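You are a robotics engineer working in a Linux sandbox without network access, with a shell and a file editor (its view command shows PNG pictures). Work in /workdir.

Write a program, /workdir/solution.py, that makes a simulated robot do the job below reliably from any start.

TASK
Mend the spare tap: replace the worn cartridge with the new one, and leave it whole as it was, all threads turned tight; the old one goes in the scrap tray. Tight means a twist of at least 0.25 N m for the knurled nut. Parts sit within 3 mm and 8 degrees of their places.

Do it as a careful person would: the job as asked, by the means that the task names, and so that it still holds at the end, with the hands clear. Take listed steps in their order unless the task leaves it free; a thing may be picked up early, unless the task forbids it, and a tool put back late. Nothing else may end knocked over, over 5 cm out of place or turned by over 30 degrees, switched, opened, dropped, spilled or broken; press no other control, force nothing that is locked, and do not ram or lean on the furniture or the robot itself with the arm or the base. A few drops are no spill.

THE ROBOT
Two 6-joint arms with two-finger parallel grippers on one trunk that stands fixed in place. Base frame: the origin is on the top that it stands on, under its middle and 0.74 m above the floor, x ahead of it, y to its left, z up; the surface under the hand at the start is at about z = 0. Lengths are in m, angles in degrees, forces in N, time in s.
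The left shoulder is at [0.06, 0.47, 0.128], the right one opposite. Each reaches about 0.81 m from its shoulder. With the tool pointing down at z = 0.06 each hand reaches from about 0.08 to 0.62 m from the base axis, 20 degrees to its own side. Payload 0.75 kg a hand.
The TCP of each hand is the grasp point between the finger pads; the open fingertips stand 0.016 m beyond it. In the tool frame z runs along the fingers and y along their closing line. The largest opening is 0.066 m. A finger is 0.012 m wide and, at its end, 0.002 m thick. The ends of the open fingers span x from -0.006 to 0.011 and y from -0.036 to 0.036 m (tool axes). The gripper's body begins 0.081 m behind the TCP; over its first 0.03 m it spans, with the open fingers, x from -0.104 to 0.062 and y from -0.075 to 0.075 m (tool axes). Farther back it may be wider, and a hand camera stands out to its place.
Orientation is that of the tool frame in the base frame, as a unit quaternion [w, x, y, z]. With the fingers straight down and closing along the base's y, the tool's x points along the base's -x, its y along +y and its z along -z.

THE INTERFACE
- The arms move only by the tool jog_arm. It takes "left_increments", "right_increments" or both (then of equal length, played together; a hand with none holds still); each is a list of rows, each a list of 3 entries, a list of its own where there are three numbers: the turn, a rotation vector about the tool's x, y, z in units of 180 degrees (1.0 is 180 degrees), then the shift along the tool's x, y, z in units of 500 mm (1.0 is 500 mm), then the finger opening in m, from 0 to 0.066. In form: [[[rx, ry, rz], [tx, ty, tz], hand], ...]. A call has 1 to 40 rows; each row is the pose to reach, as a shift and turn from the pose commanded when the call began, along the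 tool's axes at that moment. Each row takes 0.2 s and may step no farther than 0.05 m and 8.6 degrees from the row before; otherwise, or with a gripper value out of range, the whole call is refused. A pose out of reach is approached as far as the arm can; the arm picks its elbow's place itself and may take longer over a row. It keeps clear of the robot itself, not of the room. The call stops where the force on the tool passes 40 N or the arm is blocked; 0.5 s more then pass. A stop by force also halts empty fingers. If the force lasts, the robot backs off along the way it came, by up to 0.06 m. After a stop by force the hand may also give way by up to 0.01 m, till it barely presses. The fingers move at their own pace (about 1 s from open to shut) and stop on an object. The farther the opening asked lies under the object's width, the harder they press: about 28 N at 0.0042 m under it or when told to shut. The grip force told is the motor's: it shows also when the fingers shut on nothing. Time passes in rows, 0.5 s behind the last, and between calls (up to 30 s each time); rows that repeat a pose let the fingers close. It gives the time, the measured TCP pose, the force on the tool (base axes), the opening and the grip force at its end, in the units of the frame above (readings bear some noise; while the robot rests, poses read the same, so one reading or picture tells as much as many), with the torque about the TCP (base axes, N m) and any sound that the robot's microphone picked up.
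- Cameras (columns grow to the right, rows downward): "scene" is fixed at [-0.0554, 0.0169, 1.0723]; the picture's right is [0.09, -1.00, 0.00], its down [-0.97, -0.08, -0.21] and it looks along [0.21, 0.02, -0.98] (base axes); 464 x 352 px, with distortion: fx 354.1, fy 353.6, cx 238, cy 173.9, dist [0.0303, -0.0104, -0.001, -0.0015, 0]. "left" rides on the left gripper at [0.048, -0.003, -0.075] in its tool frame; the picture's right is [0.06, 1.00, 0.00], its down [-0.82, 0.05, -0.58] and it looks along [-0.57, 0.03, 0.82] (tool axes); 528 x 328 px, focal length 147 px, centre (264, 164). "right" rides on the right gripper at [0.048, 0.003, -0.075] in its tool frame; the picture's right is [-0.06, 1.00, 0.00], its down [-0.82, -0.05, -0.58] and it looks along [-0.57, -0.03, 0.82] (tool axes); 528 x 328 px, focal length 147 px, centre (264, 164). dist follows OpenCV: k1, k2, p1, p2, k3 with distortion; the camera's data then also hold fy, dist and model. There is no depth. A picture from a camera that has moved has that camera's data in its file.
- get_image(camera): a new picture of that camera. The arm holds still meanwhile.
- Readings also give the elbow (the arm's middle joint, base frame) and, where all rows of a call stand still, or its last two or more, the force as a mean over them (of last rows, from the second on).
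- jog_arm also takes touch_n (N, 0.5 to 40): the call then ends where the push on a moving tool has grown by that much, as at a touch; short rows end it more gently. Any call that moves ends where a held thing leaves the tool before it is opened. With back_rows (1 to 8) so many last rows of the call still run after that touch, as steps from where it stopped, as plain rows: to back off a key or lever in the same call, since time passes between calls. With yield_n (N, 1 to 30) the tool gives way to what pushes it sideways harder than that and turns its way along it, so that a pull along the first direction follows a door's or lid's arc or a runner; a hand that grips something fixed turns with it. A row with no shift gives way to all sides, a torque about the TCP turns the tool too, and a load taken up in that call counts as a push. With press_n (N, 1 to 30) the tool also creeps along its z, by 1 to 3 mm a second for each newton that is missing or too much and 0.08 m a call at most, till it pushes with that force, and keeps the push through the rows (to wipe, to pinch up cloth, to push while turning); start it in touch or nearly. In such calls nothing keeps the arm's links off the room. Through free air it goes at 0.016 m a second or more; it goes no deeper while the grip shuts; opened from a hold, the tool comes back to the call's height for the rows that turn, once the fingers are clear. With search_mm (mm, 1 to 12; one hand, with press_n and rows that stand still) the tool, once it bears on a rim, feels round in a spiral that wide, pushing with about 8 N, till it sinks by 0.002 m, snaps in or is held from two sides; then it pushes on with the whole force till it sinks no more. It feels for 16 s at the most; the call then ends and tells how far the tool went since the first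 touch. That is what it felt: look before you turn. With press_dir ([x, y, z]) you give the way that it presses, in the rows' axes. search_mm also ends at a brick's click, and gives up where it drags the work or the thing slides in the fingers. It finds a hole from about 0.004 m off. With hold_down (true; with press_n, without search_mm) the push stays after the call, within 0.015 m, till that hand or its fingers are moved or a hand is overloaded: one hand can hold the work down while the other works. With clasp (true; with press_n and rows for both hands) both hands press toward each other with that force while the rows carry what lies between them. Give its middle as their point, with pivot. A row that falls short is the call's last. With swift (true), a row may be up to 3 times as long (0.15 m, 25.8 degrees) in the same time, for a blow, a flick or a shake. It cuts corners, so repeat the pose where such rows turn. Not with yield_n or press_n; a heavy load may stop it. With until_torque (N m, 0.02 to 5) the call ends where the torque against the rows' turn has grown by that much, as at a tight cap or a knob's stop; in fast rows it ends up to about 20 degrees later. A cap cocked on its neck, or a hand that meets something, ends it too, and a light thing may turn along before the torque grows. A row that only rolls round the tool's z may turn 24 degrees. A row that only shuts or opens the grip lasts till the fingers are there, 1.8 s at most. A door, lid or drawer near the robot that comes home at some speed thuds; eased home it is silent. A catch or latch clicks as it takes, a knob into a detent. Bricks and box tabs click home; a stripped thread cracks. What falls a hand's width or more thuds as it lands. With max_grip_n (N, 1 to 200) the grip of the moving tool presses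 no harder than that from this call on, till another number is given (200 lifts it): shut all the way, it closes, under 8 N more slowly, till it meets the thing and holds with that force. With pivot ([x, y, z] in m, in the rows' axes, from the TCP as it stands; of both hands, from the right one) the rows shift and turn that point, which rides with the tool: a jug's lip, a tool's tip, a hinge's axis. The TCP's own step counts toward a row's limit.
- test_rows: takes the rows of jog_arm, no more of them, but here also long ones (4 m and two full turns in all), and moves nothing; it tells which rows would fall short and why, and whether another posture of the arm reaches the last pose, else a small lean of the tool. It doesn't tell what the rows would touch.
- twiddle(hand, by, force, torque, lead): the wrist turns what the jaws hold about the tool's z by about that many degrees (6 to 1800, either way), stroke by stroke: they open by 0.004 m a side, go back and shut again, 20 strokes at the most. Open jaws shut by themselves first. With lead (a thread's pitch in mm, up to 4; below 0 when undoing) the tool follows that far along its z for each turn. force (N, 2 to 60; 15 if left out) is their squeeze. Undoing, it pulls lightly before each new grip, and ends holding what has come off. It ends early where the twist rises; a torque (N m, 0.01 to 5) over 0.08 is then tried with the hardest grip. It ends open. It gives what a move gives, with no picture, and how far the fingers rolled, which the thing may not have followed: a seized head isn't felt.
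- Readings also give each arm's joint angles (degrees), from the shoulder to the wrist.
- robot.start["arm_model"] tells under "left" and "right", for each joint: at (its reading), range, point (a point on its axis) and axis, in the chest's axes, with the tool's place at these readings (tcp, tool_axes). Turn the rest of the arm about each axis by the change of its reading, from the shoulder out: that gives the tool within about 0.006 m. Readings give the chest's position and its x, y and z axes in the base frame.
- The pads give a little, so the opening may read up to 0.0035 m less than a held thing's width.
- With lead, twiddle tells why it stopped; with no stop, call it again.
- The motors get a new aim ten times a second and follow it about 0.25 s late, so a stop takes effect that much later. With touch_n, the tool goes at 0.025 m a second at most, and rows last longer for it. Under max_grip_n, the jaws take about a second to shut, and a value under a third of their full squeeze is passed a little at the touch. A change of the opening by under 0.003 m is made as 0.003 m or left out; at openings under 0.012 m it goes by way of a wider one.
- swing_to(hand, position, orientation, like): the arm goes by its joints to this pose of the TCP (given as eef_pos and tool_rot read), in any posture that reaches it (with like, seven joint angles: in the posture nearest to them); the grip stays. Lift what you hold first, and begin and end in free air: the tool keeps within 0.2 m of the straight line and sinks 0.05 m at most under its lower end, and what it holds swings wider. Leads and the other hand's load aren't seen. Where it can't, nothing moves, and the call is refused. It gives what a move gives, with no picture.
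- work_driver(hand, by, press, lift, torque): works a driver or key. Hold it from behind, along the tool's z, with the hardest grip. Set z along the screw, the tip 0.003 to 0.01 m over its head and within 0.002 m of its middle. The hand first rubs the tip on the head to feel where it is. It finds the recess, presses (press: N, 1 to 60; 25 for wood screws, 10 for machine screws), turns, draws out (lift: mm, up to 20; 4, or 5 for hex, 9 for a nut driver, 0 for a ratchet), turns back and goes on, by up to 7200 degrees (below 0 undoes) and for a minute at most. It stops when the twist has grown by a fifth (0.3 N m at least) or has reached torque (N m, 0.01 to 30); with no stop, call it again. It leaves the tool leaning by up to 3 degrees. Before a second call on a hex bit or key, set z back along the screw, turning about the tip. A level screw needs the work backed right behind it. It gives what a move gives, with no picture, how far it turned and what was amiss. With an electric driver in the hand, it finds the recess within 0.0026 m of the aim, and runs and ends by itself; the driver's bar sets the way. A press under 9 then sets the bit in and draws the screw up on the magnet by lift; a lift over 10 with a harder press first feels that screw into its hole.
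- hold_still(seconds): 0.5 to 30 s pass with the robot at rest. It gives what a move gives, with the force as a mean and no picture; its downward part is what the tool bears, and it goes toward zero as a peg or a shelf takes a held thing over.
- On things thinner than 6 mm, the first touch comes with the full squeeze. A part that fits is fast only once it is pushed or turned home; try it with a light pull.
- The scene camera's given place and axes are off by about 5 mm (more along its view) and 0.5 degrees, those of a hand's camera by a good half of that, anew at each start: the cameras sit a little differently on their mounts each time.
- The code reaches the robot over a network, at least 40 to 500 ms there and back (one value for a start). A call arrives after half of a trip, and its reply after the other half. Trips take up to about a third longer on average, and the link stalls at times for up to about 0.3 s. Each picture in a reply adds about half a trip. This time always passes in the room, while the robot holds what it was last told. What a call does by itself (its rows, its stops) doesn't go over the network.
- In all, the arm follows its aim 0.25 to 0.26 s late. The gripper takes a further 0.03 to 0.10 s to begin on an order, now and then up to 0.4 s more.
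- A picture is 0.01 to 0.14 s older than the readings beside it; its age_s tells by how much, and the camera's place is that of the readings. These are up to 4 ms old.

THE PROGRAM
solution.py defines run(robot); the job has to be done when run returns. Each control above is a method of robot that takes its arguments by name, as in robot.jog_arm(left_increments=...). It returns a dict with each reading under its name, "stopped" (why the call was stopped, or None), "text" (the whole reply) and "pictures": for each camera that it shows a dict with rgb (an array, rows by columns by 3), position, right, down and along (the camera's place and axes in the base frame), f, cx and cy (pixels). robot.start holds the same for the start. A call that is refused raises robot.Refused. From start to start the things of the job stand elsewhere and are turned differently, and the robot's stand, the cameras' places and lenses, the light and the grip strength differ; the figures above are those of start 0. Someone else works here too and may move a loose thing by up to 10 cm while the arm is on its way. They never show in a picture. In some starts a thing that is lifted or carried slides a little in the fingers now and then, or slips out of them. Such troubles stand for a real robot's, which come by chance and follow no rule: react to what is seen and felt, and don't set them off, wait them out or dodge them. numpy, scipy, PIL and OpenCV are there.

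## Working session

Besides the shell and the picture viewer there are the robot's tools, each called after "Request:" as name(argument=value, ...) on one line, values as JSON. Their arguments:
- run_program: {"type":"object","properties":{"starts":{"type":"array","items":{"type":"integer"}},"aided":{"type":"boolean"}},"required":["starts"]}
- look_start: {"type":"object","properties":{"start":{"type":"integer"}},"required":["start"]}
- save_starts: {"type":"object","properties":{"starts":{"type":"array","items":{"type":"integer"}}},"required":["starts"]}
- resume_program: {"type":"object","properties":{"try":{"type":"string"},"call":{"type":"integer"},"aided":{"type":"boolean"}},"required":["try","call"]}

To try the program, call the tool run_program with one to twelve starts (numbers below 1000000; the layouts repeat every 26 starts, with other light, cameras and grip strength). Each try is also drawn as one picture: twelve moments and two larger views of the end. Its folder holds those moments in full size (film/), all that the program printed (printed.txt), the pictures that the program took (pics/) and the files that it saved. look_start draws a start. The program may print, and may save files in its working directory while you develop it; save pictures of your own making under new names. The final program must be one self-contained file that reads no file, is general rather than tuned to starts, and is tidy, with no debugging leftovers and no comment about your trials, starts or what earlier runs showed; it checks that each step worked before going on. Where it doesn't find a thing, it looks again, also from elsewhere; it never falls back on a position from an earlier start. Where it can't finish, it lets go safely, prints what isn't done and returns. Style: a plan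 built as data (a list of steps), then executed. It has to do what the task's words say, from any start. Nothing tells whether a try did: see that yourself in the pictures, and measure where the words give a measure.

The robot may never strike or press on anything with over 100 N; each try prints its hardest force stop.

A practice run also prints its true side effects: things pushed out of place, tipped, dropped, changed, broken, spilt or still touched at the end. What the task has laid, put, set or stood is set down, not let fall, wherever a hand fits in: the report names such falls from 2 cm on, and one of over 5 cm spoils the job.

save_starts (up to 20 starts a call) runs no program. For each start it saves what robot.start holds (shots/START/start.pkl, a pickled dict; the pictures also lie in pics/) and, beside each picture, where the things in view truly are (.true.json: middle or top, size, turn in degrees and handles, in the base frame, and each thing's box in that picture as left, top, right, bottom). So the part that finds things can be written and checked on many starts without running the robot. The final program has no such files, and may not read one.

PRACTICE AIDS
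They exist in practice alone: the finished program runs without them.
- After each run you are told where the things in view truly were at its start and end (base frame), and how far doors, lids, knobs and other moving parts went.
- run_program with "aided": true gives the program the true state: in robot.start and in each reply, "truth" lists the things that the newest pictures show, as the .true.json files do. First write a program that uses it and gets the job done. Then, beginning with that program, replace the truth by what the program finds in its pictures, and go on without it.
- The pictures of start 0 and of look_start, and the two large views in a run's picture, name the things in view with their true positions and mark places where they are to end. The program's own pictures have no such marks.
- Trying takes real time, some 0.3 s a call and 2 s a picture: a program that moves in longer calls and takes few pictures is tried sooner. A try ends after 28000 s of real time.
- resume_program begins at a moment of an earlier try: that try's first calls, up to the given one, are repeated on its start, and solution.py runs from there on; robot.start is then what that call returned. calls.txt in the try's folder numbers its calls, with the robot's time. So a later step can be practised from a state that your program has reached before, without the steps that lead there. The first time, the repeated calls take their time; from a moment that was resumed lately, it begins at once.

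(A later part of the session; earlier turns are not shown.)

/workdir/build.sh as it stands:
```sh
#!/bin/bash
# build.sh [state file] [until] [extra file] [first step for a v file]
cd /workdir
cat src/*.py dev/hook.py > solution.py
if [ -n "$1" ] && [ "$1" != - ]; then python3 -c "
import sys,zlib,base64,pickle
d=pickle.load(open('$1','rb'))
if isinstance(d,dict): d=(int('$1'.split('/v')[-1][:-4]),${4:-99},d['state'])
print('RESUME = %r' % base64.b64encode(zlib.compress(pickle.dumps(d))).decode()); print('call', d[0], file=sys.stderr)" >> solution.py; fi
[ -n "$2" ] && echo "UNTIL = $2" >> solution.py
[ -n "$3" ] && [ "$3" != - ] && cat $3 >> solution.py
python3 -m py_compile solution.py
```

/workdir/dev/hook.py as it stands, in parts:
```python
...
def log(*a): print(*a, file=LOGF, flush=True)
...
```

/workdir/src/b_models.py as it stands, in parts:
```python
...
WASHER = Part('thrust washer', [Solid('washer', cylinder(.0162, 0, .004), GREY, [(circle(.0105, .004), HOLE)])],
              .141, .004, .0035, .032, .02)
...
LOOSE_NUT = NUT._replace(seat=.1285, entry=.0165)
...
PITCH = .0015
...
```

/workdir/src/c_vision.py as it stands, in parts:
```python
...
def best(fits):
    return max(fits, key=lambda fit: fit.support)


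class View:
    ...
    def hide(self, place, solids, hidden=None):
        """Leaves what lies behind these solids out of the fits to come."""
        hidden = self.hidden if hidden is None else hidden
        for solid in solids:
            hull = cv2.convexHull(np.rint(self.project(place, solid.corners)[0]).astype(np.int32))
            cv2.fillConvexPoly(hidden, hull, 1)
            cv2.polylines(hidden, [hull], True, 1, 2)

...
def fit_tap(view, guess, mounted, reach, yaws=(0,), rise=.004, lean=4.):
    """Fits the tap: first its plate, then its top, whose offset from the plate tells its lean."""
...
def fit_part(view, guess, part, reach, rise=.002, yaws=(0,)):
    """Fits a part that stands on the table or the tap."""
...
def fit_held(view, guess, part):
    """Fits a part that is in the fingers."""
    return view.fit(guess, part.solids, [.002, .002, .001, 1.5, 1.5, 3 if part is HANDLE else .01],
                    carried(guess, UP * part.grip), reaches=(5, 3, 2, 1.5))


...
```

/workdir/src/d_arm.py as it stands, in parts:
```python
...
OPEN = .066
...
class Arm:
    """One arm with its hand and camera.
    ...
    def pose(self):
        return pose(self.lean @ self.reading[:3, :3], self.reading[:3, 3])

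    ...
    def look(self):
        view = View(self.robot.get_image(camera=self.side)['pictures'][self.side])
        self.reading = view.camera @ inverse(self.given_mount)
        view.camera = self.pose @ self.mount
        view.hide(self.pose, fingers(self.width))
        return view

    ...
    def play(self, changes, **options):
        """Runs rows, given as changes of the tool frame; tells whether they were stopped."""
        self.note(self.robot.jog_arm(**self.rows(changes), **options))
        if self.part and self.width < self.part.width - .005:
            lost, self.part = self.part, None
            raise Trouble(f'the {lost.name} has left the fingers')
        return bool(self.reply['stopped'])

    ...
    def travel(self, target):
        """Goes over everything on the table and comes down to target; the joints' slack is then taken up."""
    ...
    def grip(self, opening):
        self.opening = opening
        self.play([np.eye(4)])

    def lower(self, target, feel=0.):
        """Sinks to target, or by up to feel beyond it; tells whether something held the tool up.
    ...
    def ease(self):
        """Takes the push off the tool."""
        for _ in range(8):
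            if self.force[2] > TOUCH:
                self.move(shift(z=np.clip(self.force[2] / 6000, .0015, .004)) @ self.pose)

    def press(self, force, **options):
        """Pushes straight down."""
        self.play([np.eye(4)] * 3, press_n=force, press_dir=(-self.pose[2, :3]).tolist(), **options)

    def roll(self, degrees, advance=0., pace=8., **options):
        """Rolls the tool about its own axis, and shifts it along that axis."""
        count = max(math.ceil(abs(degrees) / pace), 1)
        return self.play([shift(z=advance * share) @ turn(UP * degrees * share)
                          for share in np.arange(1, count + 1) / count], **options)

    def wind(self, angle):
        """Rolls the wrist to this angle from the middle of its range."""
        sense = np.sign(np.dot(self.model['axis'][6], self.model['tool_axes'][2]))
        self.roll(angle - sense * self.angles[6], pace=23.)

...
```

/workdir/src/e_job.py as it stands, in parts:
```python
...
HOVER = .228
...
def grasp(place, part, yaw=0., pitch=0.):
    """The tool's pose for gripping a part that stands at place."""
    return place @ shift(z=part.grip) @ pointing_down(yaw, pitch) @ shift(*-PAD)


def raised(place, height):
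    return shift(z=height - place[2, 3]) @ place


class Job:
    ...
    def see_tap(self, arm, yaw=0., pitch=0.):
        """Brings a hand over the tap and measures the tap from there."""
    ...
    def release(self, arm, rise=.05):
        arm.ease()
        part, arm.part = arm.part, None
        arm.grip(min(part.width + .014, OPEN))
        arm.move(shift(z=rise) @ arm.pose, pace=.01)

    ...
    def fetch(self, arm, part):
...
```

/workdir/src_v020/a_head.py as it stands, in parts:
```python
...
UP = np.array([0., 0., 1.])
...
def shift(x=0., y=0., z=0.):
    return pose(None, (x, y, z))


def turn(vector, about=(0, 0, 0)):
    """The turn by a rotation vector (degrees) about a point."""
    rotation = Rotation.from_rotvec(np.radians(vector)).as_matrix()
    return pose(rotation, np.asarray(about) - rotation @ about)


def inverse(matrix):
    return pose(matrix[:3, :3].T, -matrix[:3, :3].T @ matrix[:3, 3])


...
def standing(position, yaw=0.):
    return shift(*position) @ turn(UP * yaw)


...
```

Request:
resume_program(try="022_start49", call=324, aided=true)

```text
start 49: the program ran to its end; ended at 486 s after 20 calls; force stops 0; side effects: mixer washer is still touched; picture: runs/023_start49/film.png
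truly, at the start (base frame, m): spare tap middle [0.227, 0.028, 0.067], turned -84.0 degrees; new cartridge middle [0.126, 0.178, 0.041], turned -88.0 degrees; mixer handle middle [0.226, 0.028, 0.177], turned -84.0 degrees; dome cover middle [0.257, 0.031, 0.139], turned -84.0 degrees; scrap tray top [0.144, -0.208, 0.004], turned -99.0 degrees; leaflet middle [0.453, -0.01, 0.133], turned -90.0 degrees; scrap tray middle [0.144, -0.208, 0.013], turned -99.0 degrees; parts tray middle [0.17, 0.24, 0.006], turned -88.0 degrees
truly, at the end (base frame, m): spare tap middle [0.227, 0.028, 0.067], turned -84.0 degrees; new cartridge middle [0.256, 0.031, 0.144], turned -83.0 degrees; thrust washer middle [0.258, 0.03, 0.212], turned -84.0 degrees; mixer handle middle [0.333, 0.3, 0.012], turned -90.0 degrees; knurled nut middle [0.304, 0.369, 0.013], turned -46.0 degrees; dome cover middle [0.313, 0.176, 0.024], turned -91.0 degrees; worn cartridge middle [0.149, -0.185, 0.041], turned -77.0 degrees; scrap tray top [0.144, -0.207, 0.004], turned -99.0 degrees; leaflet middle [0.453, -0.01, 0.133], turned -90.0 degrees; napkin middle [0.372, -0.533, 0.027], its own corners [[0.411, -0.531, 0.006], [0.45, -0.594, 0.025], [0.287, -0.662, 0.007], [0.294, -0.414, 0.044]], 36% lying open; linen basket middle [0.37, -0.555, 0.033], turned -90.0 degrees; parts tray middle [0.17, 0.24, 0.006], turned -88.0 degrees; scrap tray middle [0.144, -0.207, 0.013], turned -99.0 degrees
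END 344
```

```bash
cd /workdir && cat > lg <<'E'
#!/bin/bash
# lg run_dir [keep words]: the log, with only the named things of the truth
python3 - "$@" <<'P'
import sys,re,glob
d=glob.glob('/workdir/runs/%s*'%sys.argv[1])[0]; keep=sys.argv[2].split(',') if len(sys.argv)>2 else []
lo,hi=(int(sys.argv[3]),int(sys.argv[4])) if len(sys.argv)>4 else (0,9999); n=0
for l in open(d+'/log.txt'):
    l=l.rstrip(); m=re.match(r'\s*#(\d+)',l)
    if m: n=int(m.group(1))
    if not lo<=n<=hi: continue
    if ' look ' in l:
        a,b=l.split(' look ',1); l=a+' look '+'; '.join(t for t in b.split('; ') if t.split(' ')[0] in keep)
    l=re.sub(r", 'press_dir': \[[^]]*\]",'',l)
    print(re.sub(r' +',' ',l).replace('[ ','[')[:330])
P
E
chmod +x lg; ./lg 023 washer
```

```text
 #325 451s l [258.3 28.7 230.4] yaw 7.5 lean [-0.4 0.4] F [0.8, 0.0, 1.5] Tz -0.02 w 31.5 g 32.0 {'seconds': 3}
 #326 look washer [258, 30, 215] y-84.0 t1
 fit_held 0.77 [256.7 28.8 216.6] yaw 7.4 lean [-0.1 -0.1]
 hold [1.6 0.1 13.9]
 #327 455s l [258.4 28.7 229.9] yaw 7.6 lean [-0.4 0.2] F [0.0, 0.7, 1.3] Tz -0.03 w 31.5 g 31.7 {'seconds': 3}
 #328 look washer [258, 30, 215] y-84.0 t1
 fit_held 0.77 [256.9 28.9 216.1] yaw 7.4 lean [-0.2 -0.1]
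 hold [1.7 0.2 13.8]
 #329 458s l [258.4 28.7 229.4] yaw 7.6 lean [-0.4 0.2] F [-0.7, 0.3, 0.1] Tz -0.01 w 31.5 g 31.9 {'seconds': 3}
 #330 look washer [258, 30, 214] y-84.0 t1
 fit_held 0.73 [257.0 29.0 215.4] yaw 7.4 lean [-0.2 -0.1]
 hold [1.6 0.2 13.9]
 #331 462s l [258.3 28.7 228.7] yaw 7.6 lean [-0.4 0.1] F [0.7, -1.5, 1.7] Tz -0.01 w 31.5 g 32.5 {'seconds': 3}
 #332 look washer [258, 30, 214] y-84.0 t1
 fit_held 0.75 [256.7 28.9 215.0] yaw 7.4 lean [-0.2 -0.2]
 hold [1.6 0.2 13.8]
 #333 466s l [258.3 28.7 228.2] yaw 7.6 lean [-0.4 0.1] F [0.6, -0.5, 1.7] Tz -0.04 w 31.5 g 31.4 {'seconds': 3}
 #334 look washer [258, 30, 213] y-84.0 t1
 fit_held 0.77 [256.6 28.9 214.7] yaw 7.4 lean [-0.3 -0.3]
 hold [1.7 0.2 13.8]
 #335 470s l [258.2 28.5 228.1] yaw 7.6 lean [-0.5 0.1] F [-0.4, -0.4, 1.4] Tz 0.02 w 31.5 g 32.1 {'seconds': 3}
 #336 look washer [258, 30, 213] y-84.0 t1
 fit_held 0.77 [256.8 28.7 214.1] yaw 7.4 lean [-0.3 -0.3]
 hold [1.7 0.2 13.7]
 #337 474s l [258.2 28.5 227.9] yaw 7.6 lean [-0.5 0.1] F [0.3, -1.1, 0.4] Tz 0.02 w 31.5 g 31.8 {'seconds': 3}
 #338 look washer [258, 30, 213] y-84.0 t1
 fit_held 0.80 [256.8 28.7 213.9] yaw 7.4 lean [-0.3 -0.3]
 hold [1.7 0.1 13.8]
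 #339 478s l [258.3 28.5 227.7] yaw 7.6 lean [-0.5 0.1] F [0.5, -0.1, 0.2] Tz -0.02 w 31.5 g 32.0 {'seconds': 3}
 #340 look washer [258, 30, 213] y-84.0 t1
 fit_held 0.78 [256.8 28.6 213.8] yaw 7.4 lean [-0.2 -0.4]
 hold [1.7 0.2 13.6]
 #341 482s l [258.3 28.4 227.6] yaw 7.6 lean [-0.5 0.1] F [-0.5, 1.2, 0.0] Tz -0.01 w 31.5 g 32.6 {'seconds': 3}
 #342 look washer [258, 30, 212] y-84.0 t1
 fit_held 0.78 [256.9 28.6 213.5] yaw 7.4 lean [-0.3 -0.3]
 hold [1.7 0.2 13.8]
 #343 486s l [258.3 28.5 227.4] yaw 7.6 lean [-0.5 0.1] F [-0.1, 0.2, 0.2] Tz 0.02 w 31.5 g 31.4 {'seconds': 3}
 #344 look washer [258, 30, 212] y-84.0 t1
 fit_held 0.74 [256.7 28.6 213.4] yaw 7.4 lean [-0.3 -0.3]
 hold [1.7 0.2 13.8]
```

```bash
cd /workdir && cat > tmp/x2.py <<'E'
def EXTRA(job):
    a=job.left; part=WASHER
    v=a.look(); h=fit_held(v,a.pose@a.hold,WASHER); a.hold=inverse(a.pose)@h.pose
    mv=a.move
    def move(*w,**k):
        try: return mv(*w,**k)
        finally:
            v=a.look(); h=fit_held(v,a.pose@a.hold,WASHER); log('   hold',(inverse(a.pose)@h.pose)[:3,3]*1000)
    a.move=move
    target = job.tap @ shift(z=part.seat) @ inverse(a.hold)
    a.lower(shift(z=.02) @ target)
    a.press(8, search_mm=4); a.look()
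E
./build.sh runs/022_start49/v324.pkl 99 tmp/x2.py
```

```text
call 324
```

Request:
resume_program(try="022_start49", call=324, aided=true)

```text
start 49: the program ran to its end; ended at 448 s after 3 calls; force stops 0; side effects: mixer washer is still touched; picture: runs/024_start49/film.png
truly, at the start (base frame, m): spare tap middle [0.227, 0.028, 0.067], turned -84.0 degrees; new cartridge middle [0.126, 0.178, 0.041], turned -88.0 degrees; mixer handle middle [0.226, 0.028, 0.177], turned -84.0 degrees; dome cover middle [0.257, 0.031, 0.139], turned -84.0 degrees; scrap tray top [0.144, -0.208, 0.004], turned -99.0 degrees; leaflet middle [0.453, -0.01, 0.133], turned -90.0 degrees; scrap tray middle [0.144, -0.208, 0.013], turned -99.0 degrees; parts tray middle [0.17, 0.24, 0.006], turned -88.0 degrees
truly, at the end (base frame, m): spare tap middle [0.227, 0.028, 0.067], turned -84.0 degrees; new cartridge middle [0.256, 0.031, 0.144], turned -83.0 degrees; thrust washer middle [0.258, 0.029, 0.198], turned -84.0 degrees; mixer handle middle [0.333, 0.3, 0.012], turned -90.0 degrees; knurled nut middle [0.304, 0.369, 0.013], turned -46.0 degrees; dome cover middle [0.313, 0.176, 0.024], turned -91.0 degrees; worn cartridge middle [0.149, -0.185, 0.041], turned -77.0 degrees; scrap tray top [0.144, -0.207, 0.004], turned -99.0 degrees; leaflet middle [0.453, -0.01, 0.133], turned -90.0 degrees; napkin middle [0.372, -0.533, 0.027], its own corners [[0.411, -0.531, 0.006], [0.45, -0.594, 0.025], [0.287, -0.662, 0.007], [0.294, -0.414, 0.044]], 36% lying open; parts tray middle [0.17, 0.24, 0.006], turned -88.0 degrees; linen basket middle [0.37, -0.555, 0.033], turned -90.0 degrees; scrap tray middle [0.144, -0.207, 0.013], turned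 -99.0 degrees
"solution.py", line 956, in run
    if EXTRA: EXTRA(job)
              ~~~~~^^^^^
  File "solution.py", line 973, in EXTRA
    a.lower(shift(z=.02) @ target)
    ~~~~~~~^^^^^^^^^^^^^^^^^^^^^^^
  File "solution.py", line 557, in lower
    if self.move(aim) or self.force[2] > TOUCH:
       ~~~~~~~~~^^^^^
  File "solution.py", line 970, in move
    v=a.look(); h=fit_held(v,a.pose@a.hold,WASHER); log('   hold',(inverse(a.pose)@h.pose)[:3,3]*1000)
  File "solution.py", line 923, in look
    pickle.dump(dict(pic=s.pic, truth=s.truth, side=a.side, pose=a.pose, mount=a.mount, width=a.width, state=state(JOB[0]) if JOB[0] else None), open('v%03d.pkl' % s.n, 'wb'))
    ~~~~~~~~~~~^^^^^^^^^^^^^^^^^^^^^^^^^^^^^^^^^^^^^^^^^^^^^^^^^^^^^^^^^^^^^^^^^^^^^^^^^^^^^^^^^^^^^^^^^^^^^^^^^^^^^^^^^^^^^^^^^^^^^^^^^^^^^^^^^^^^^^^^^^^^^^^^^^^^^^^^^^^^^^^^
AttributeError: Can't get local object 'EXTRA.<locals>.move'

END 327
```

```bash
cd /workdir && ./lg 024 washer | grep -v fit_held
```

```text
 #325 look washer [258, 30, 216] y-84.0 t1
 #326 448s l [258.7 27.4 214.2] yaw 7.5 lean [-0.7 0.1] F [1.9, -2.7, 1.9] Tz 0.0 w 31.5 g 32.2
Traceback (most recent call last):
 File "solution.py", line 956, in run
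 if EXTRA: EXTRA(job)
 ~~~~~^^^^^
 File "solution.py", line 973, in EXTRA
 a.lower(shift(z=.02) @ target)
 ~~~~~~~^^^^^^^^^^^^^^^^^^^^^^^
 File "solution.py", line 557, in lower
 if self.move(aim) or self.force[2] > TOUCH:
 ~~~~~~~~~^^^^^
 File "solution.py", line 970, in move
 File "solution.py", line 923, in look
 pickle.dump(dict(pic=s.pic, truth=s.truth, side=a.side, pose=a.pose, mount=a.mount, width=a.width, state=state(JOB[0]) if JOB[0] else None), open('v%03d.pkl' % s.n, 'wb'))
 ~~~~~~~~~~~^^^^^^^^^^^^^^^^^^^^^^^^^^^^^^^^^^^^^^^^^^^^^^^^^^^^^^^^^^^^^^^^^^^^^^^^^^^^^^^^^^^^^^^^^^^^^^^^^^^^^^^^^^^^^^^^^^^^^^^^^^^^^^^^^^^^^^^^^^^^^^^^^^^^^^^^^^^^^^^^
AttributeError: Can't get local object 'EXTRA.<locals>.move'
```

```bash
cd /workdir && cat > tmp/x2.py <<'E'
def EXTRA(job):
    a=job.left; part=WASHER
    v=a.look(); h=fit_held(v,a.pose@a.hold,WASHER); a.hold=inverse(a.pose)@h.pose
    mv=Arm.move
    def move(a,*w,**k):
        try: return mv(a,*w,**k)
        finally:
            v=a.look(); h=fit_held(v,a.pose@a.hold,WASHER); log('   hold',(inverse(a.pose)@h.pose)[:3,3]*1000)
    Arm.move=move
    target = job.tap @ shift(z=part.seat) @ inverse(a.hold)
    a.lower(shift(z=.022) @ target)
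    a.press(8, search_mm=4); a.look()
E
./build.sh runs/022_start49/v324.pkl 99 tmp/x2.py
```

```text
call 324
```

Request:
resume_program(try="022_start49", call=324, aided=true)

```text
start 49: the program ran to its end; ended at 476 s after 21 calls; force stops 0; side effects: mixer washer is still touched; picture: runs/025_start49/film.png
truly, at the start (base frame, m): spare tap middle [0.227, 0.028, 0.067], turned -84.0 degrees; new cartridge middle [0.126, 0.178, 0.041], turned -88.0 degrees; mixer handle middle [0.226, 0.028, 0.177], turned -84.0 degrees; dome cover middle [0.257, 0.031, 0.139], turned -84.0 degrees; scrap tray top [0.144, -0.208, 0.004], turned -99.0 degrees; leaflet middle [0.453, -0.01, 0.133], turned -90.0 degrees; scrap tray middle [0.144, -0.208, 0.013], turned -99.0 degrees; parts tray middle [0.17, 0.24, 0.006], turned -88.0 degrees
truly, at the end (base frame, m): spare tap middle [0.227, 0.028, 0.067], turned -84.0 degrees; new cartridge middle [0.255, 0.031, 0.144], turned -80.0 degrees; thrust washer middle [0.255, 0.032, 0.143], turned -83.0 degrees; mixer handle middle [0.333, 0.3, 0.012], turned -90.0 degrees; knurled nut middle [0.304, 0.369, 0.013], turned -46.0 degrees; dome cover middle [0.313, 0.176, 0.024], turned -91.0 degrees; worn cartridge middle [0.149, -0.185, 0.041], turned -77.0 degrees; scrap tray top [0.144, -0.207, 0.004], turned -99.0 degrees; leaflet middle [0.453, -0.01, 0.133], turned -90.0 degrees; parts tray middle [0.17, 0.24, 0.006], turned -88.0 degrees; napkin middle [0.372, -0.533, 0.027], its own corners [[0.411, -0.531, 0.006], [0.45, -0.594, 0.025], [0.287, -0.662, 0.007], [0.294, -0.414, 0.044]], 36% lying open; scrap tray middle [0.144, -0.207, 0.013], turned -99.0 degrees; linen basket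 middle [0.37, -0.555, 0.033], turned -90.0 degrees
END 345
```

```bash
cd /workdir && ./lg 025 washer | grep -v fit_held
```

```text
 #325 look washer [258, 30, 216] y-84.0 t1
 #326 448s l [258.7 27.4 214.2] yaw 7.5 lean [-0.7 0.1] F [1.9, -2.7, 1.9] Tz 0.0 w 31.5 g 32.2
 #327 look washer [258, 29, 198] y-84.0 t1
 hold [1.4 0.2 14.2]
 #328 449s l [258.9 27.4 194.5] yaw 7.2 lean [-1.2 -0.0] F [2.9, -6.7, 1.8] Tz 0.01 w 31.5 g 31.9
 #329 look washer [258, 29, 179] y-84.0 t2
 hold [1.7 0.3 13.8]
 #330 450s l [258.6 28.6 193.5] yaw 7.2 lean [-1.3 -0.2] F [1.8, -3.2, -1.2] Tz 0.0 w 31.5 g 31.6
 #331 look washer [258, 31, 178] y-84.0 t2
 hold [1.5 0.2 14.2]
 #332 451s l [258.3 29.1 190.7] yaw 7.2 lean [-1.5 -0.2] F [2.7, -6.0, 2.0] Tz 0.02 w 31.5 g 31.7
 #333 look washer [258, 31, 176] y-84.0 t2
 hold [1.5 0.2 14.2]
 #334 453s l [257.2 29.2 185.9] yaw 7.5 lean [-1.5 -0.4] F [3.4, -6.5, 1.5] Tz -0.06 w 31.5 g 31.4
 #335 look washer [257, 31, 171] y-84.0 t2
 hold [0.7 0.2 15.0]
 #336 454s l [257.3 29.2 186.1] yaw 7.3 lean [-1.4 -0.4] F [1.3, -3.3, 1.3] Tz -0.02 w 31.5 g 31.9
 #337 look washer [257, 31, 171] y-84.0 t2
 hold [0.8 0.2 15.0]
 #338 455s l [258.5 29.0 183.2] yaw 7.5 lean [-1.3 -0.3] F [1.6, -5.4, 2.1] Tz 0.01 w 31.5 g 32.1
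 #339 look washer [258, 31, 168] y-84.0 t2
 hold [0.8 0.1 14.8]
 #340 456s l [258.6 28.5 182.1] yaw 7.5 lean [-1.1 -0.3] F [2.1, -4.8, 1.5] Tz -0.01 w 31.5 g 32.0
 #341 look washer [258, 30, 167] y-84.0 t2
 hold [0.8 0.1 14.8]
 #342 457s l [258.1 29.8 176.3] yaw 7.5 lean [-1.6 -0.4] F [3.8, -5.7, 1.4] Tz 0.02 w 31.5 g 32.4
 #343 look washer [257, 32, 161] y-84.0 t2
 hold [0.8 0.1 14.7]
 #344 476s l [255.4 30.2 158.0] yaw 8.5 lean [0.2 1.0] F [1.1, 2.7, 9.7] Tz 0.0 w 31.5 g 31.8 {'press_n': 8, 'search_mm': 4} ['the left tool went since the first touch: [-0.0023, 0.0012, -0.0003]']
 #345 look washer [255, 32, 143] y-83.0 t1
```

```bash
cd /workdir && cat > tmp/x2.py <<'E'
def EXTRA(job):
    a=job.left
    job.release(a,.06); job.mounted.append(WASHER)
    job.see_tap(a)
    part=LOOSE_NUT
    place=job.parked[part.name]
    a.opening=OPEN
    a.travel(shift(z=.09)@grasp(place,part)); v=a.look()
    f=best(fit_part(v,shift(x,y)@place,part,.03) for x in (-.05,0,.05) for y in (-.05,0,.05)); job.parked[part.name]=standing(f.pose[:3,3])
    job.fetch(a,part)
    seat = shift(z=part.seat)
    a.travel(raised(job.tap @ seat @ inverse(a.hold), HOVER))
    view = a.look()
    held = fit_held(view, a.pose @ a.hold, part); log('hold',a.hold[:3,3]*1000,(inverse(a.pose) @ held.pose)[:3,3]*1000)
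    view.hide(held.pose, part.solids)
    fit_tap(view, job.tap, job.mounted, .006, rise=.0002, lean=.5)
    target = job.tap @ seat @ inverse(a.hold); log('target',target[:3,3]*1000)
    a.lower(shift(z=part.entry + .002) @ target)
    a.lower(target,.004); a.look()
    a.ease(); a.part=None; a.grip(.06); a.look()
    for k in range(7):
        a.wind(-150); a.grip(0.)
        st=a.roll(300,PITCH*300/360,until_torque=.12); a.look()
        if st: break
        a.grip(.06)
E
./build.sh runs/025_start49/v345.pkl 99 tmp/x2.py
```

```text
call 345
```

Request:
resume_program(try="025_start49", call=345, aided=true)

```text
start 49: the program ran to its end; ended at 640 s after 88 calls; force stops 0; side effects: mixer nut is still touched; picture: runs/026_start49/film.png
truly, at the start (base frame, m): spare tap middle [0.227, 0.028, 0.067], turned -84.0 degrees; new cartridge middle [0.126, 0.178, 0.041], turned -88.0 degrees; mixer handle middle [0.226, 0.028, 0.177], turned -84.0 degrees; dome cover middle [0.257, 0.031, 0.139], turned -84.0 degrees; scrap tray top [0.144, -0.208, 0.004], turned -99.0 degrees; leaflet middle [0.453, -0.01, 0.133], turned -90.0 degrees; scrap tray middle [0.144, -0.208, 0.013], turned -99.0 degrees; parts tray middle [0.17, 0.24, 0.006], turned -88.0 degrees
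truly, at the end (base frame, m): spare tap middle [0.231, 0.031, 0.067], turned -80.0 degrees; new cartridge middle [0.258, 0.036, 0.144], turned -76.0 degrees; limiter ring middle [0.422, 0.301, 0.004], turned -91.0 degrees; mixer handle middle [0.333, 0.3, 0.012], turned -90.0 degrees; knurled nut middle [0.26, 0.036, 0.135], turned -34.0 degrees; dome cover middle [0.313, 0.176, 0.024], turned -91.0 degrees; worn cartridge middle [0.149, -0.185, 0.041], turned -77.0 degrees; scrap tray top [0.144, -0.207, 0.004], turned -99.0 degrees; leaflet middle [0.453, -0.01, 0.133], turned -90.0 degrees; parts tray middle [0.17, 0.24, 0.006], turned -88.0 degrees; scrap tray middle [0.144, -0.207, 0.013], turned -99.0 degrees; napkin middle [0.372, -0.533, 0.027], its own corners [[0.411, -0.531, 0.006], [0.45, -0.594, 0.025], [0.287, -0.662, 0.007], [0.294, -0.414, 0.044]], 36% lying open; linen basket middle [0.37, -0.555, 0.033], turned -90.0 degrees
END 433
```

```bash
cd /workdir && ./lg 026 nut,tap | awk '/fit_part/{c++; if(c<9)next} {print}'
```

```text
 #346 477s l [255.3 30.0 158.0] yaw 8.5 lean [0.2 1.0] F [0.7, 1.9, 8.9] Tz 0.0 w 31.5 g 32.3
 #347 478s l [255.3 30.0 158.0] yaw 8.5 lean [0.1 1.0] F [1.0, 2.5, 5.7] Tz -0.01 w 31.5 g 32.1
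 #348 479s l [255.3 30.0 158.1] yaw 8.5 lean [0.1 1.0] F [1.2, 3.1, 5.1] Tz 0.05 w 31.5 g 32.2
 #349 480s l [255.3 30.0 158.2] yaw 8.6 lean [0.1 0.9] F [1.0, 1.6, -0.8] Tz 0.01 w 46.5 g 0.1
 #350 482s l [246.8 28.4 209.9] yaw 7.5 lean [-0.9 0.1] F [-1.6, 4.4, -3.0] Tz 0.01 w 46.5 g 0.0
 #351 483s l [257.2 29.0 241.5] yaw 7.6 lean [0.1 0.2] F [-2.8, 6.3, -2.1] Tz 0.03 w 46.5 g 0.0
 #352 484s l [257.3 27.3 225.4] yaw 7.2 lean [-0.5 -0.2] F [1.6, -5.2, 1.0] Tz 0.01 w 46.5 g 0.1
 #353 look tap [227, 28, 67] y-84.0 t0; nut [304, 369, 13] y-46.0 t0
 fit_tap 0.89 [256.5 29.5 1.1] yaw 7.2 lean [0.2 0.4] top [255.5 30.1 151.1] armlean [0.7 0.0]
 #354 488s l [311.0 369.1 157.9] yaw 0.0 lean [0.5 -0.6] F [1.5, -1.6, 0.6] Tz 0.0 w 66.0 g 0.0
 #355 489s l [308.2 368.3 112.1] yaw -0.2 lean [0.8 0.8] F [0.7, 0.6, 1.1] Tz -0.01 w 66.0 g 0.1
 #356 look tap [227, 28, 67] y-84.0 t0; nut [304, 369, 13] y-46.0 t0
 fit_part 0.19 [328.7 394.4 -4.6] yaw 0.0 lean [-0.1 0.1]
 #357 492s l [307.3 369.2 108.9] yaw 0.3 lean [-0.0 0.2] F [-1.3, 1.0, -1.2] Tz -0.02 w 66.0 g 0.0
 #358 493s l [310.1 369.0 61.6] yaw -0.3 lean [0.1 0.2] F [-0.3, -0.3, 1.8] Tz 0.0 w 66.0 g 0.1
 #359 look tap [227, 28, 67] y-84.0 t0; nut [304, 369, 13] y-46.0 t0
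 fit_part 0.67 [305.7 369.1 -0.7] yaw -0.0 lean [0.1 0.4]
 #360 494s l [308.1 369.7 50.0] yaw -0.3 lean [-0.0 -0.2] F [0.0, -0.4, 1.9] Tz 0.02 w 66.0 g 0.1
 #361 495s l [308.5 369.1 39.8] yaw 0.3 lean [-0.0 0.2] F [1.1, -0.9, 0.9] Tz 0.03 w 66.0 g 0.0
 #362 496s l [307.8 369.4 32.2] yaw 0.1 lean [-0.3 -0.2] F [0.3, 0.4, 1.1] Tz -0.02 w 66.0 g 0.1
 #363 496s l [308.2 369.1 30.3] yaw -0.0 lean [-0.3 -0.0] F [0.2, 1.0, 1.8] Tz -0.01 w 66.0 g 0.0
 #364 497s l [307.4 368.6 26.5] yaw -0.1 lean [-0.3 -0.0] F [0.3, -0.6, 2.6] Tz 0.0 w 66.0 g 0.1
 #365 498s l [307.4 368.9 23.7] yaw -0.1 lean [-0.3 -0.0] F [-0.3, 0.2, 1.4] Tz -0.02 w 66.0 g 0.0
 #366 499s l [307.9 368.6 20.9] yaw -0.2 lean [-0.3 -0.0] F [0.9, 0.0, 2.5] Tz -0.03 w 66.0 g 0.1
 #367 500s l [308.1 368.7 19.3] yaw -0.2 lean [-0.3 -0.0] F [0.5, 1.2, 3.0] Tz 0.02 w 66.0 g 0.1
 #368 502s l [308.0 369.1 17.9] yaw 0.3 lean [-0.3 0.1] F [-0.4, 0.6, 2.5] Tz 0.04 w 45.8 g 31.6
 #369 503s l [304.3 370.7 60.2] yaw 0.2 lean [-0.8 -1.4] F [1.4, 0.3, -3.5] Tz -0.01 w 45.8 g 31.6
 #370 508s l [255.0 32.4 243.4] yaw 7.0 lean [-0.7 1.0] F [-1.8, 5.1, -4.2] Tz -0.02 w 45.8 g 32.1
 #371 508s l [257.7 28.7 229.4] yaw 7.7 lean [-0.2 0.4] F [0.9, -1.5, 0.6] Tz -0.01 w 45.8 g 31.9
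 #372 look tap [227, 28, 67] y-84.0 t0; nut [255, 30, 223] y-38.0 t1
 fit_held 0.65 [256.9 28.8 209.0] yaw 7.3 lean [1.0 0.6]
hold [2.3 -0.0 18.6] [0.8 0.2 20.0]
 fit_tap 0.79 [255.2 30.1 1.3] yaw 7.2 lean [0.3 0.4] top [254.2 30.8 151.3] armlean [1.0 0.4]
target [257.3 30.7 148.2]
 #373 510s l [257.6 28.8 209.7] yaw 7.7 lean [-1.0 -0.0] F [1.8, -5.9, 1.3] Tz -0.01 w 45.8 g 31.5
 #374 510s l [257.3 29.3 195.0] yaw 7.7 lean [-1.4 -0.2] F [2.2, -7.9, 0.6] Tz -0.01 w 45.8 g 31.8
 #375 511s l [256.9 30.5 184.0] yaw 7.8 lean [-0.4 -0.1] F [3.7, -6.5, 1.1] Tz 0.02 w 45.8 g 31.8
 #376 512s l [257.1 30.4 181.9] yaw 7.7 lean [-0.3 -0.1] F [2.7, -6.0, 0.1] Tz 0.02 w 45.8 g 31.9
 #377 513s l [257.3 30.7 179.2] yaw 7.7 lean [-0.3 -0.1] F [2.8, -5.8, 0.8] Tz -0.03 w 45.8 g 31.0
 #378 514s l [258.1 30.4 177.1] yaw 7.8 lean [-0.1 0.0] F [2.0, -5.6, -0.6] Tz -0.02 w 45.8 g 31.4
 #379 515s l [258.0 30.3 175.8] yaw 7.5 lean [-0.1 0.0] F [3.6, -6.0, 0.7] Tz 0.06 w 45.8 g 31.8
 #380 516s l [257.4 31.5 171.0] yaw 7.5 lean [-0.4 -0.1] F [2.5, -6.0, -0.6] Tz 0.03 w 45.8 g 32.0
 #381 516s l [257.0 30.7 170.5] yaw 7.5 lean [-0.2 -0.2] F [2.0, -5.6, 0.7] Tz -0.01 w 45.8 g 31.7
 #382 517s l [257.5 30.1 170.5] yaw 7.5 lean [0.2 -0.2] F [1.1, -3.6, 0.9] Tz 0.0 w 45.8 g 32.0
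 #383 518s l [257.4 30.4 167.0] yaw 7.5 lean [0.1 -0.2] F [1.7, -5.2, 0.1] Tz 0.01 w 45.8 g 32.1
 #384 519s l [257.4 30.2 166.0] yaw 7.5 lean [0.1 -0.1] F [1.8, -4.1, 0.2] Tz -0.01 w 45.8 g 32.4
 #385 520s l [257.2 30.8 162.8] yaw 7.5 lean [-0.0 -0.2] F [1.5, -3.5, 0.0] Tz -0.02 w 45.8 g 32.0
 #386 521s l [257.3 30.5 161.6] yaw 7.8 lean [0.1 -0.1] F [-0.5, 0.5, -0.7] Tz -0.03 w 45.8 g 31.8
 #387 522s l [257.3 30.7 159.0] yaw 7.8 lean [0.2 -0.1] F [1.7, -2.6, -0.6] Tz 0.0 w 45.8 g 32.1
 #388 522s l [257.3 30.5 156.8] yaw 7.8 lean [0.2 -0.1] F [0.2, -2.4, -0.3] Tz 0.02 w 45.8 g 31.9
 #389 523s l [258.0 31.0 153.4] yaw 7.5 lean [0.2 -0.2] F [1.3, -4.7, 1.0] Tz -0.01 w 45.8 g 31.7
 #390 524s l [258.6 30.7 150.9] yaw 7.5 lean [0.4 0.0] F [1.8, -2.3, 1.1] Tz 0.01 w 45.8 g 32.2
 #391 525s l [259.1 30.6 149.1] yaw 7.6 lean [0.5 0.1] F [2.5, -4.5, 0.9] Tz 0.02 w 45.8 g 31.9
 #392 526s l [259.4 30.3 147.7] yaw 7.8 lean [0.9 -0.0] F [4.5, -8.5, 1.5] Tz 0.02 w 45.8 g 31.9
 #393 527s l [259.4 30.4 147.5] yaw 7.8 lean [1.2 -0.2] F [6.4, -9.7, 5.4] Tz -0.02 w 45.8 g 32.2
 #394 528s l [259.4 30.5 147.5] yaw 7.8 lean [1.4 -0.6] F [5.8, -7.4, 2.8] Tz 0.0 w 45.8 g 32.2
 #395 528s l [259.4 30.5 147.4] yaw 7.8 lean [1.5 -0.7] F [7.1, -9.6, 6.2] Tz 0.06 w 45.8 g 31.7
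 #396 look tap [227, 28, 67] y-84.0 t0; nut [257, 31, 141] y-38.0 t0
 #397 530s l [259.4 30.5 147.4] yaw 7.8 lean [1.5 -0.8] F [6.3, -7.9, 4.0] Tz -0.01 w 45.8 g 32.3
 #398 532s l [259.2 30.4 147.5] yaw 7.8 lean [1.5 -0.8] F [-1.0, 1.3, -1.3] Tz 0.01 w 59.8 g 0.0
 #399 look tap [227, 28, 67] y-84.0 t0; nut [257, 31, 141] y-38.0 t0
 #400 533s l [250.9 32.3 143.2] yaw 84.0 lean [0.6 -2.1] F [1.4, -2.6, 0.7] Tz -0.01 w 59.8 g 0.1
 #401 535s l [256.1 34.1 143.1] yaw 84.7 lean [0.6 -1.8] F [3.5, -4.2, 2.6] Tz 0.01 w 46.3 g 31.7
 #402 545s l [257.0 34.2 142.1] yaw 145.6 lean [0.4 -1.5] F [1.6, 0.3, -0.6] Tz 0.07 w 45.5 g 30.8 {'until_torque': 0.12}
 #403 look tap [230, 30, 67] y-81.0 t0; nut [259, 35, 140] y32.0 t0
 #404 546s l [251.5 31.8 142.0] yaw 144.5 lean [0.5 -1.9] F [0.0, -1.2, 0.1] Tz 0.0 w 59.5 g 0.0
 #405 550s l [251.9 32.0 141.2] yaw 84.0 lean [0.4 -1.8] F [1.7, -1.1, 0.6] Tz -0.05 w 59.8 g 0.7
 #406 552s l [258.5 34.5 141.3] yaw 85.2 lean [0.5 -1.4] F [3.5, -2.2, 1.2] Tz -0.01 w 46.0 g 31.9
 #407 563s l [258.2 34.6 140.5] yaw 146.2 lean [0.5 -1.5] F [1.8, 0.0, 0.5] Tz 0.07 w 45.5 g 30.8 {'until_torque': 0.12}
 #408 look tap [231, 31, 67] y-80.0 t0; nut [260, 36, 139] y168.0 t0
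 #409 564s l [251.1 31.6 140.4] yaw 144.8 lean [0.4 -1.5] F [1.2, -2.8, 0.5] Tz 0.0 w 59.5 g 0.1
 #410 567s l [252.2 33.2 140.2] yaw 83.9 lean [0.2 -1.8] F [1.6, -2.1, -0.9] Tz -0.07 w 59.8 g 0.8
 #411 569s l [259.2 36.2 140.2] yaw 85.1 lean [0.3 -1.6] F [4.5, -1.8, 1.0] Tz 0.02 w 45.8 g 31.6
 #412 580s l [257.7 35.1 139.4] yaw 145.7 lean [0.1 -1.6] F [2.5, 1.2, 1.7] Tz 0.0 w 45.5 g 31.2 {'until_torque': 0.12}
 #413 look tap [231, 31, 67] y-80.0 t0; nut [260, 36, 138] y-58.0 t0
 #414 581s l [251.2 31.9 139.4] yaw 144.5 lean [0.4 -1.9] F [0.0, -1.3, 1.1] Tz 0.01 w 59.5 g 0.0
 #415 585s l [252.3 32.3 137.9] yaw 83.9 lean [0.6 -1.8] F [1.2, -0.7, -1.4] Tz -0.06 w 59.8 g 0.7
 #416 586s l [259.1 35.2 138.0] yaw 85.2 lean [0.5 -1.6] F [3.6, -0.7, 0.0] Tz -0.01 w 45.5 g 31.5
 #417 596s l [258.3 34.6 137.2] yaw 145.9 lean [0.4 -1.5] F [2.3, -1.1, -0.6] Tz 0.04 w 45.5 g 31.7 {'until_torque': 0.12}
 #418 look tap [231, 31, 67] y-80.0 t0; nut [260, 36, 137] y78.0 t0
 #419 597s l [251.2 31.7 137.4] yaw 144.5 lean [0.3 -1.6] F [1.6, -2.8, 0.1] Tz -0.02 w 59.5 g 0.1
 #420 601s l [252.1 32.5 136.9] yaw 84.2 lean [0.4 -1.8] F [1.8, -3.4, 0.9] Tz -0.09 w 59.8 g 0.6
 #421 602s l [259.3 35.5 137.1] yaw 85.2 lean [0.3 -1.6] F [3.3, -0.8, 0.5] Tz -0.02 w 45.5 g 31.4
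 #422 612s l [258.2 35.2 136.4] yaw 146.0 lean [0.2 -1.6] F [2.2, 1.7, 1.0] Tz 0.06 w 45.5 g 31.7 {'until_torque': 0.12}
 #423 look tap [231, 31, 67] y-80.0 t0; nut [260, 36, 136] y-147.0 t0
 #424 614s l [251.2 32.1 136.3] yaw 145.0 lean [0.4 -1.9] F [-0.8, 0.2, -0.1] Tz -0.01 w 59.5 g 0.6
 #425 617s l [251.9 32.4 136.1] yaw 84.1 lean [0.4 -1.7] F [0.2, 0.5, -1.3] Tz -0.06 w 59.8 g 0.7
 #426 619s l [259.2 35.4 136.1] yaw 85.0 lean [0.4 -1.5] F [4.3, -1.5, 1.4] Tz -0.03 w 45.5 g 31.8
 #427 628s l [258.5 35.0 135.1] yaw 145.8 lean [0.5 -1.5] F [2.0, 0.5, -0.1] Tz 0.08 w 45.5 g 31.7 {'until_torque': 0.12}
 #428 look tap [231, 31, 67] y-80.0 t0; nut [260, 36, 136] y-12.0 t0
 #429 630s l [251.0 32.1 135.0] yaw 144.4 lean [0.3 -1.8] F [-0.1, 0.4, -0.6] Tz 0.04 w 59.5 g 0.2
 #430 633s l [252.2 32.4 135.3] yaw 84.0 lean [0.4 -1.8] F [2.3, -1.6, 0.3] Tz -0.05 w 59.8 g 1.5
 #431 635s l [259.0 35.2 135.4] yaw 85.1 lean [0.4 -1.5] F [3.9, -1.6, 2.1] Tz -0.06 w 45.8 g 31.6
 #432 640s l [258.9 34.7 135.6] yaw -33.3 lean [0.5 -1.4] F [-1.1, 2.9, -0.1] Tz -0.17 w 45.5 g 31.6 {'until_torque': 0.12} ['stopped in row 17 (left hand): the torque grew by the amount asked; the commanded pose is now the measured one']
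 #433 look tap [231, 31, 67] y-80.0 t0; nut [260, 36, 135] y-34.0 t0
```

```bash
cd /workdir && cat > tmp/x2.py <<'E'
def EXTRA(job):
    a=job.left; a.part=None
    for k in range(16):
        a.play([turn(UP*6)]*3); a.look()
    a.grip(.06); a.look()
E
./build.sh runs/026_start49/v433.pkl 99 tmp/x2.py
```

```text
call 433
```

Request:
resume_program(try="026_start49", call=433, aided=true)

```text
start 49: the program ran to its end; ended at 669 s after 34 calls; force stops 0; side effects: none; picture: runs/027_start49/film.png
truly, at the start (base frame, m): spare tap middle [0.227, 0.028, 0.067], turned -84.0 degrees; new cartridge middle [0.126, 0.178, 0.041], turned -88.0 degrees; mixer handle middle [0.226, 0.028, 0.177], turned -84.0 degrees; dome cover middle [0.257, 0.031, 0.139], turned -84.0 degrees; scrap tray top [0.144, -0.208, 0.004], turned -99.0 degrees; leaflet middle [0.453, -0.01, 0.133], turned -90.0 degrees; scrap tray middle [0.144, -0.208, 0.013], turned -99.0 degrees; parts tray middle [0.17, 0.24, 0.006], turned -88.0 degrees
truly, at the end (base frame, m): spare tap middle [0.243, 0.029, 0.067], turned -92.0 degrees; new cartridge middle [0.271, 0.029, 0.144], turned -89.0 degrees; mixer handle middle [0.333, 0.3, 0.012], turned -90.0 degrees; knurled nut middle [0.272, 0.028, 0.135], turned -62.0 degrees; dome cover middle [0.313, 0.176, 0.024], turned -91.0 degrees; worn cartridge middle [0.149, -0.185, 0.041], turned -77.0 degrees; scrap tray top [0.144, -0.207, 0.004], turned -99.0 degrees; leaflet middle [0.453, -0.01, 0.133], turned -90.0 degrees; parts tray middle [0.17, 0.24, 0.006], turned -88.0 degrees; napkin middle [0.372, -0.533, 0.027], its own corners [[0.411, -0.531, 0.006], [0.45, -0.594, 0.025], [0.287, -0.662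, 0.007], [0.294, -0.414, 0.044]], 36% lying open; linen basket middle [0.37, -0.555, 0.033], turned -90.0 degrees; scrap tray middle [0.144, -0.207, 0.013], turned -99.0 degrees
END 467
```

```bash
cd /workdir && ./lg 027 nut,tap | paste - - | sed -e 's/lean[^F]*//' | cut -c1-260
```

```text
 #434 642s l [258.8 34.8 135.4] yaw -35.9 F [-1.6, 1.6, 0.4] Tz 0.24 w 45.5 g 31.6	 #435 look tap [231, 31, 67] y-80.0 t0; nut [260, 36, 135] y-37.0 t0
 #436 643s l [258.8 34.7 135.4] yaw -40.8 F [-0.8, 0.1, 0.4] Tz 0.4 w 45.5 g 31.2	 #437 look tap [231, 31, 67] y-80.0 t0; nut [260, 36, 135] y-42.0 t0
 #438 645s l [258.8 34.7 135.4] yaw -46.1 F [-1.5, 1.0, 0.0] Tz 0.57 w 45.5 g 31.6	 #439 look tap [231, 31, 67] y-80.0 t0; nut [260, 36, 135] y-45.0 t0
 #440 646s l [258.7 34.8 135.4] yaw -51.0 F [-2.4, 1.1, 0.5] Tz 0.7 w 45.8 g 32.4	 #441 look tap [231, 31, 67] y-80.0 t0; nut [260, 36, 135] y-47.0 t0
 #442 648s l [257.8 36.7 135.3] yaw -57.4 F [-4.2, 3.9, 5.6] Tz 0.67 w 46.0 g 31.4	 #443 look tap [231, 31, 67] y-80.0 t0; nut [260, 36, 135] y-48.0 t0
 #444 649s l [258.1 38.6 135.3] yaw -64.2 F [-2.9, 4.6, 8.2] Tz 0.48 w 45.5 g 30.3	 #445 look tap [232, 31, 67] y-80.0 t0; nut [261, 36, 135] y-49.0 t0
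 #446 651s l [260.1 38.9 135.1] yaw -69.6 F [-1.5, 3.9, 3.8] Tz 0.54 w 45.2 g 30.8	 #447 look tap [234, 31, 67] y-82.0 t0; nut [263, 35, 135] y-51.0 t0
 #448 652s l [261.8 40.5 135.0] yaw -77.5 F [-1.8, 6.4, 5.3] Tz 0.24 w 44.7 g 29.1	 #449 look tap [235, 31, 67] y-84.0 t0; nut [264, 34, 135] y-53.0 t0
 #450 654s l [262.4 42.7 135.1] yaw -83.3 F [-4.2, 12.0, 2.3] Tz 0.27 w 43.4 g 31.0	 #451 look tap [235, 31, 67] y-84.0 t0; nut [265, 34, 135] y-53.0 t0
 #452 656s l [264.5 43.9 135.2] yaw -89.0 F [-3.7, 13.0, 0.1] Tz 0.27 w 42.4 g 27.3	 #453 look tap [236, 31, 67] y-85.0 t0; nut [266, 34, 135] y-54.0 t0
 #454 657s l [267.4 42.5 135.0] yaw -92.4 F [-0.2, 5.1, 3.4] Tz 0.61 w 42.1 g 27.4	 #455 look tap [238, 31, 67] y-87.0 t0; nut [268, 32, 135] y-57.0 t0
 #456 659s l [270.1 44.4 134.9] yaw -101.2 F [-1.4, 10.7, -0.9] Tz 0.18 w 40.6 g 29.5	 #457 look tap [239, 30, 67] y-88.0 t0; nut [268, 32, 135] y-58.0 t0
 #458 661s l [272.9 45.6 134.7] yaw -106.9 F [1.3, 8.5, 2.8] Tz 0.18 w 38.5 g 30.9	 #459 look tap [239, 30, 67] y-88.0 t0; nut [269, 31, 135] y-59.0 t0
 #460 663s l [275.2 46.5 134.7] yaw -111.8 F [2.7, 5.3, 1.2] Tz 0.27 w 37.7 g 27.9	 #461 look tap [240, 30, 67] y-89.0 t0; nut [269, 31, 135] y-59.0 t0
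 #462 665s l [290.1 57.2 135.6] yaw -118.7 F [0.7, -0.2, 0.9] Tz 0.02 w 0.0 g 23.3 ['stopped in row 3 (left hand): the held thing left the tool; the commanded pose is now the measured one']	 #463 look tap [243, 29, 67] y-92.0 t0; nut [272, 28, 135] y-62.0 t0
 #464 666s l [290.2 56.2 135.6] yaw -124.1 F [-0.7, 1.7, 0.3] Tz 0.04 w 0.0 g 23.0	 #465 look tap [243, 29, 67] y-92.0 t0; nut [272, 28, 135] y-62.0 t0
 #466 668s l [288.3 54.8 135.8] yaw -124.6 F [-2.0, 3.6, -1.1] Tz 0.02 w 59.3 g 0.0	 #467 look tap [243, 29, 67] y-92.0 t0; nut [272, 28, 135] y-62.0 t0
```

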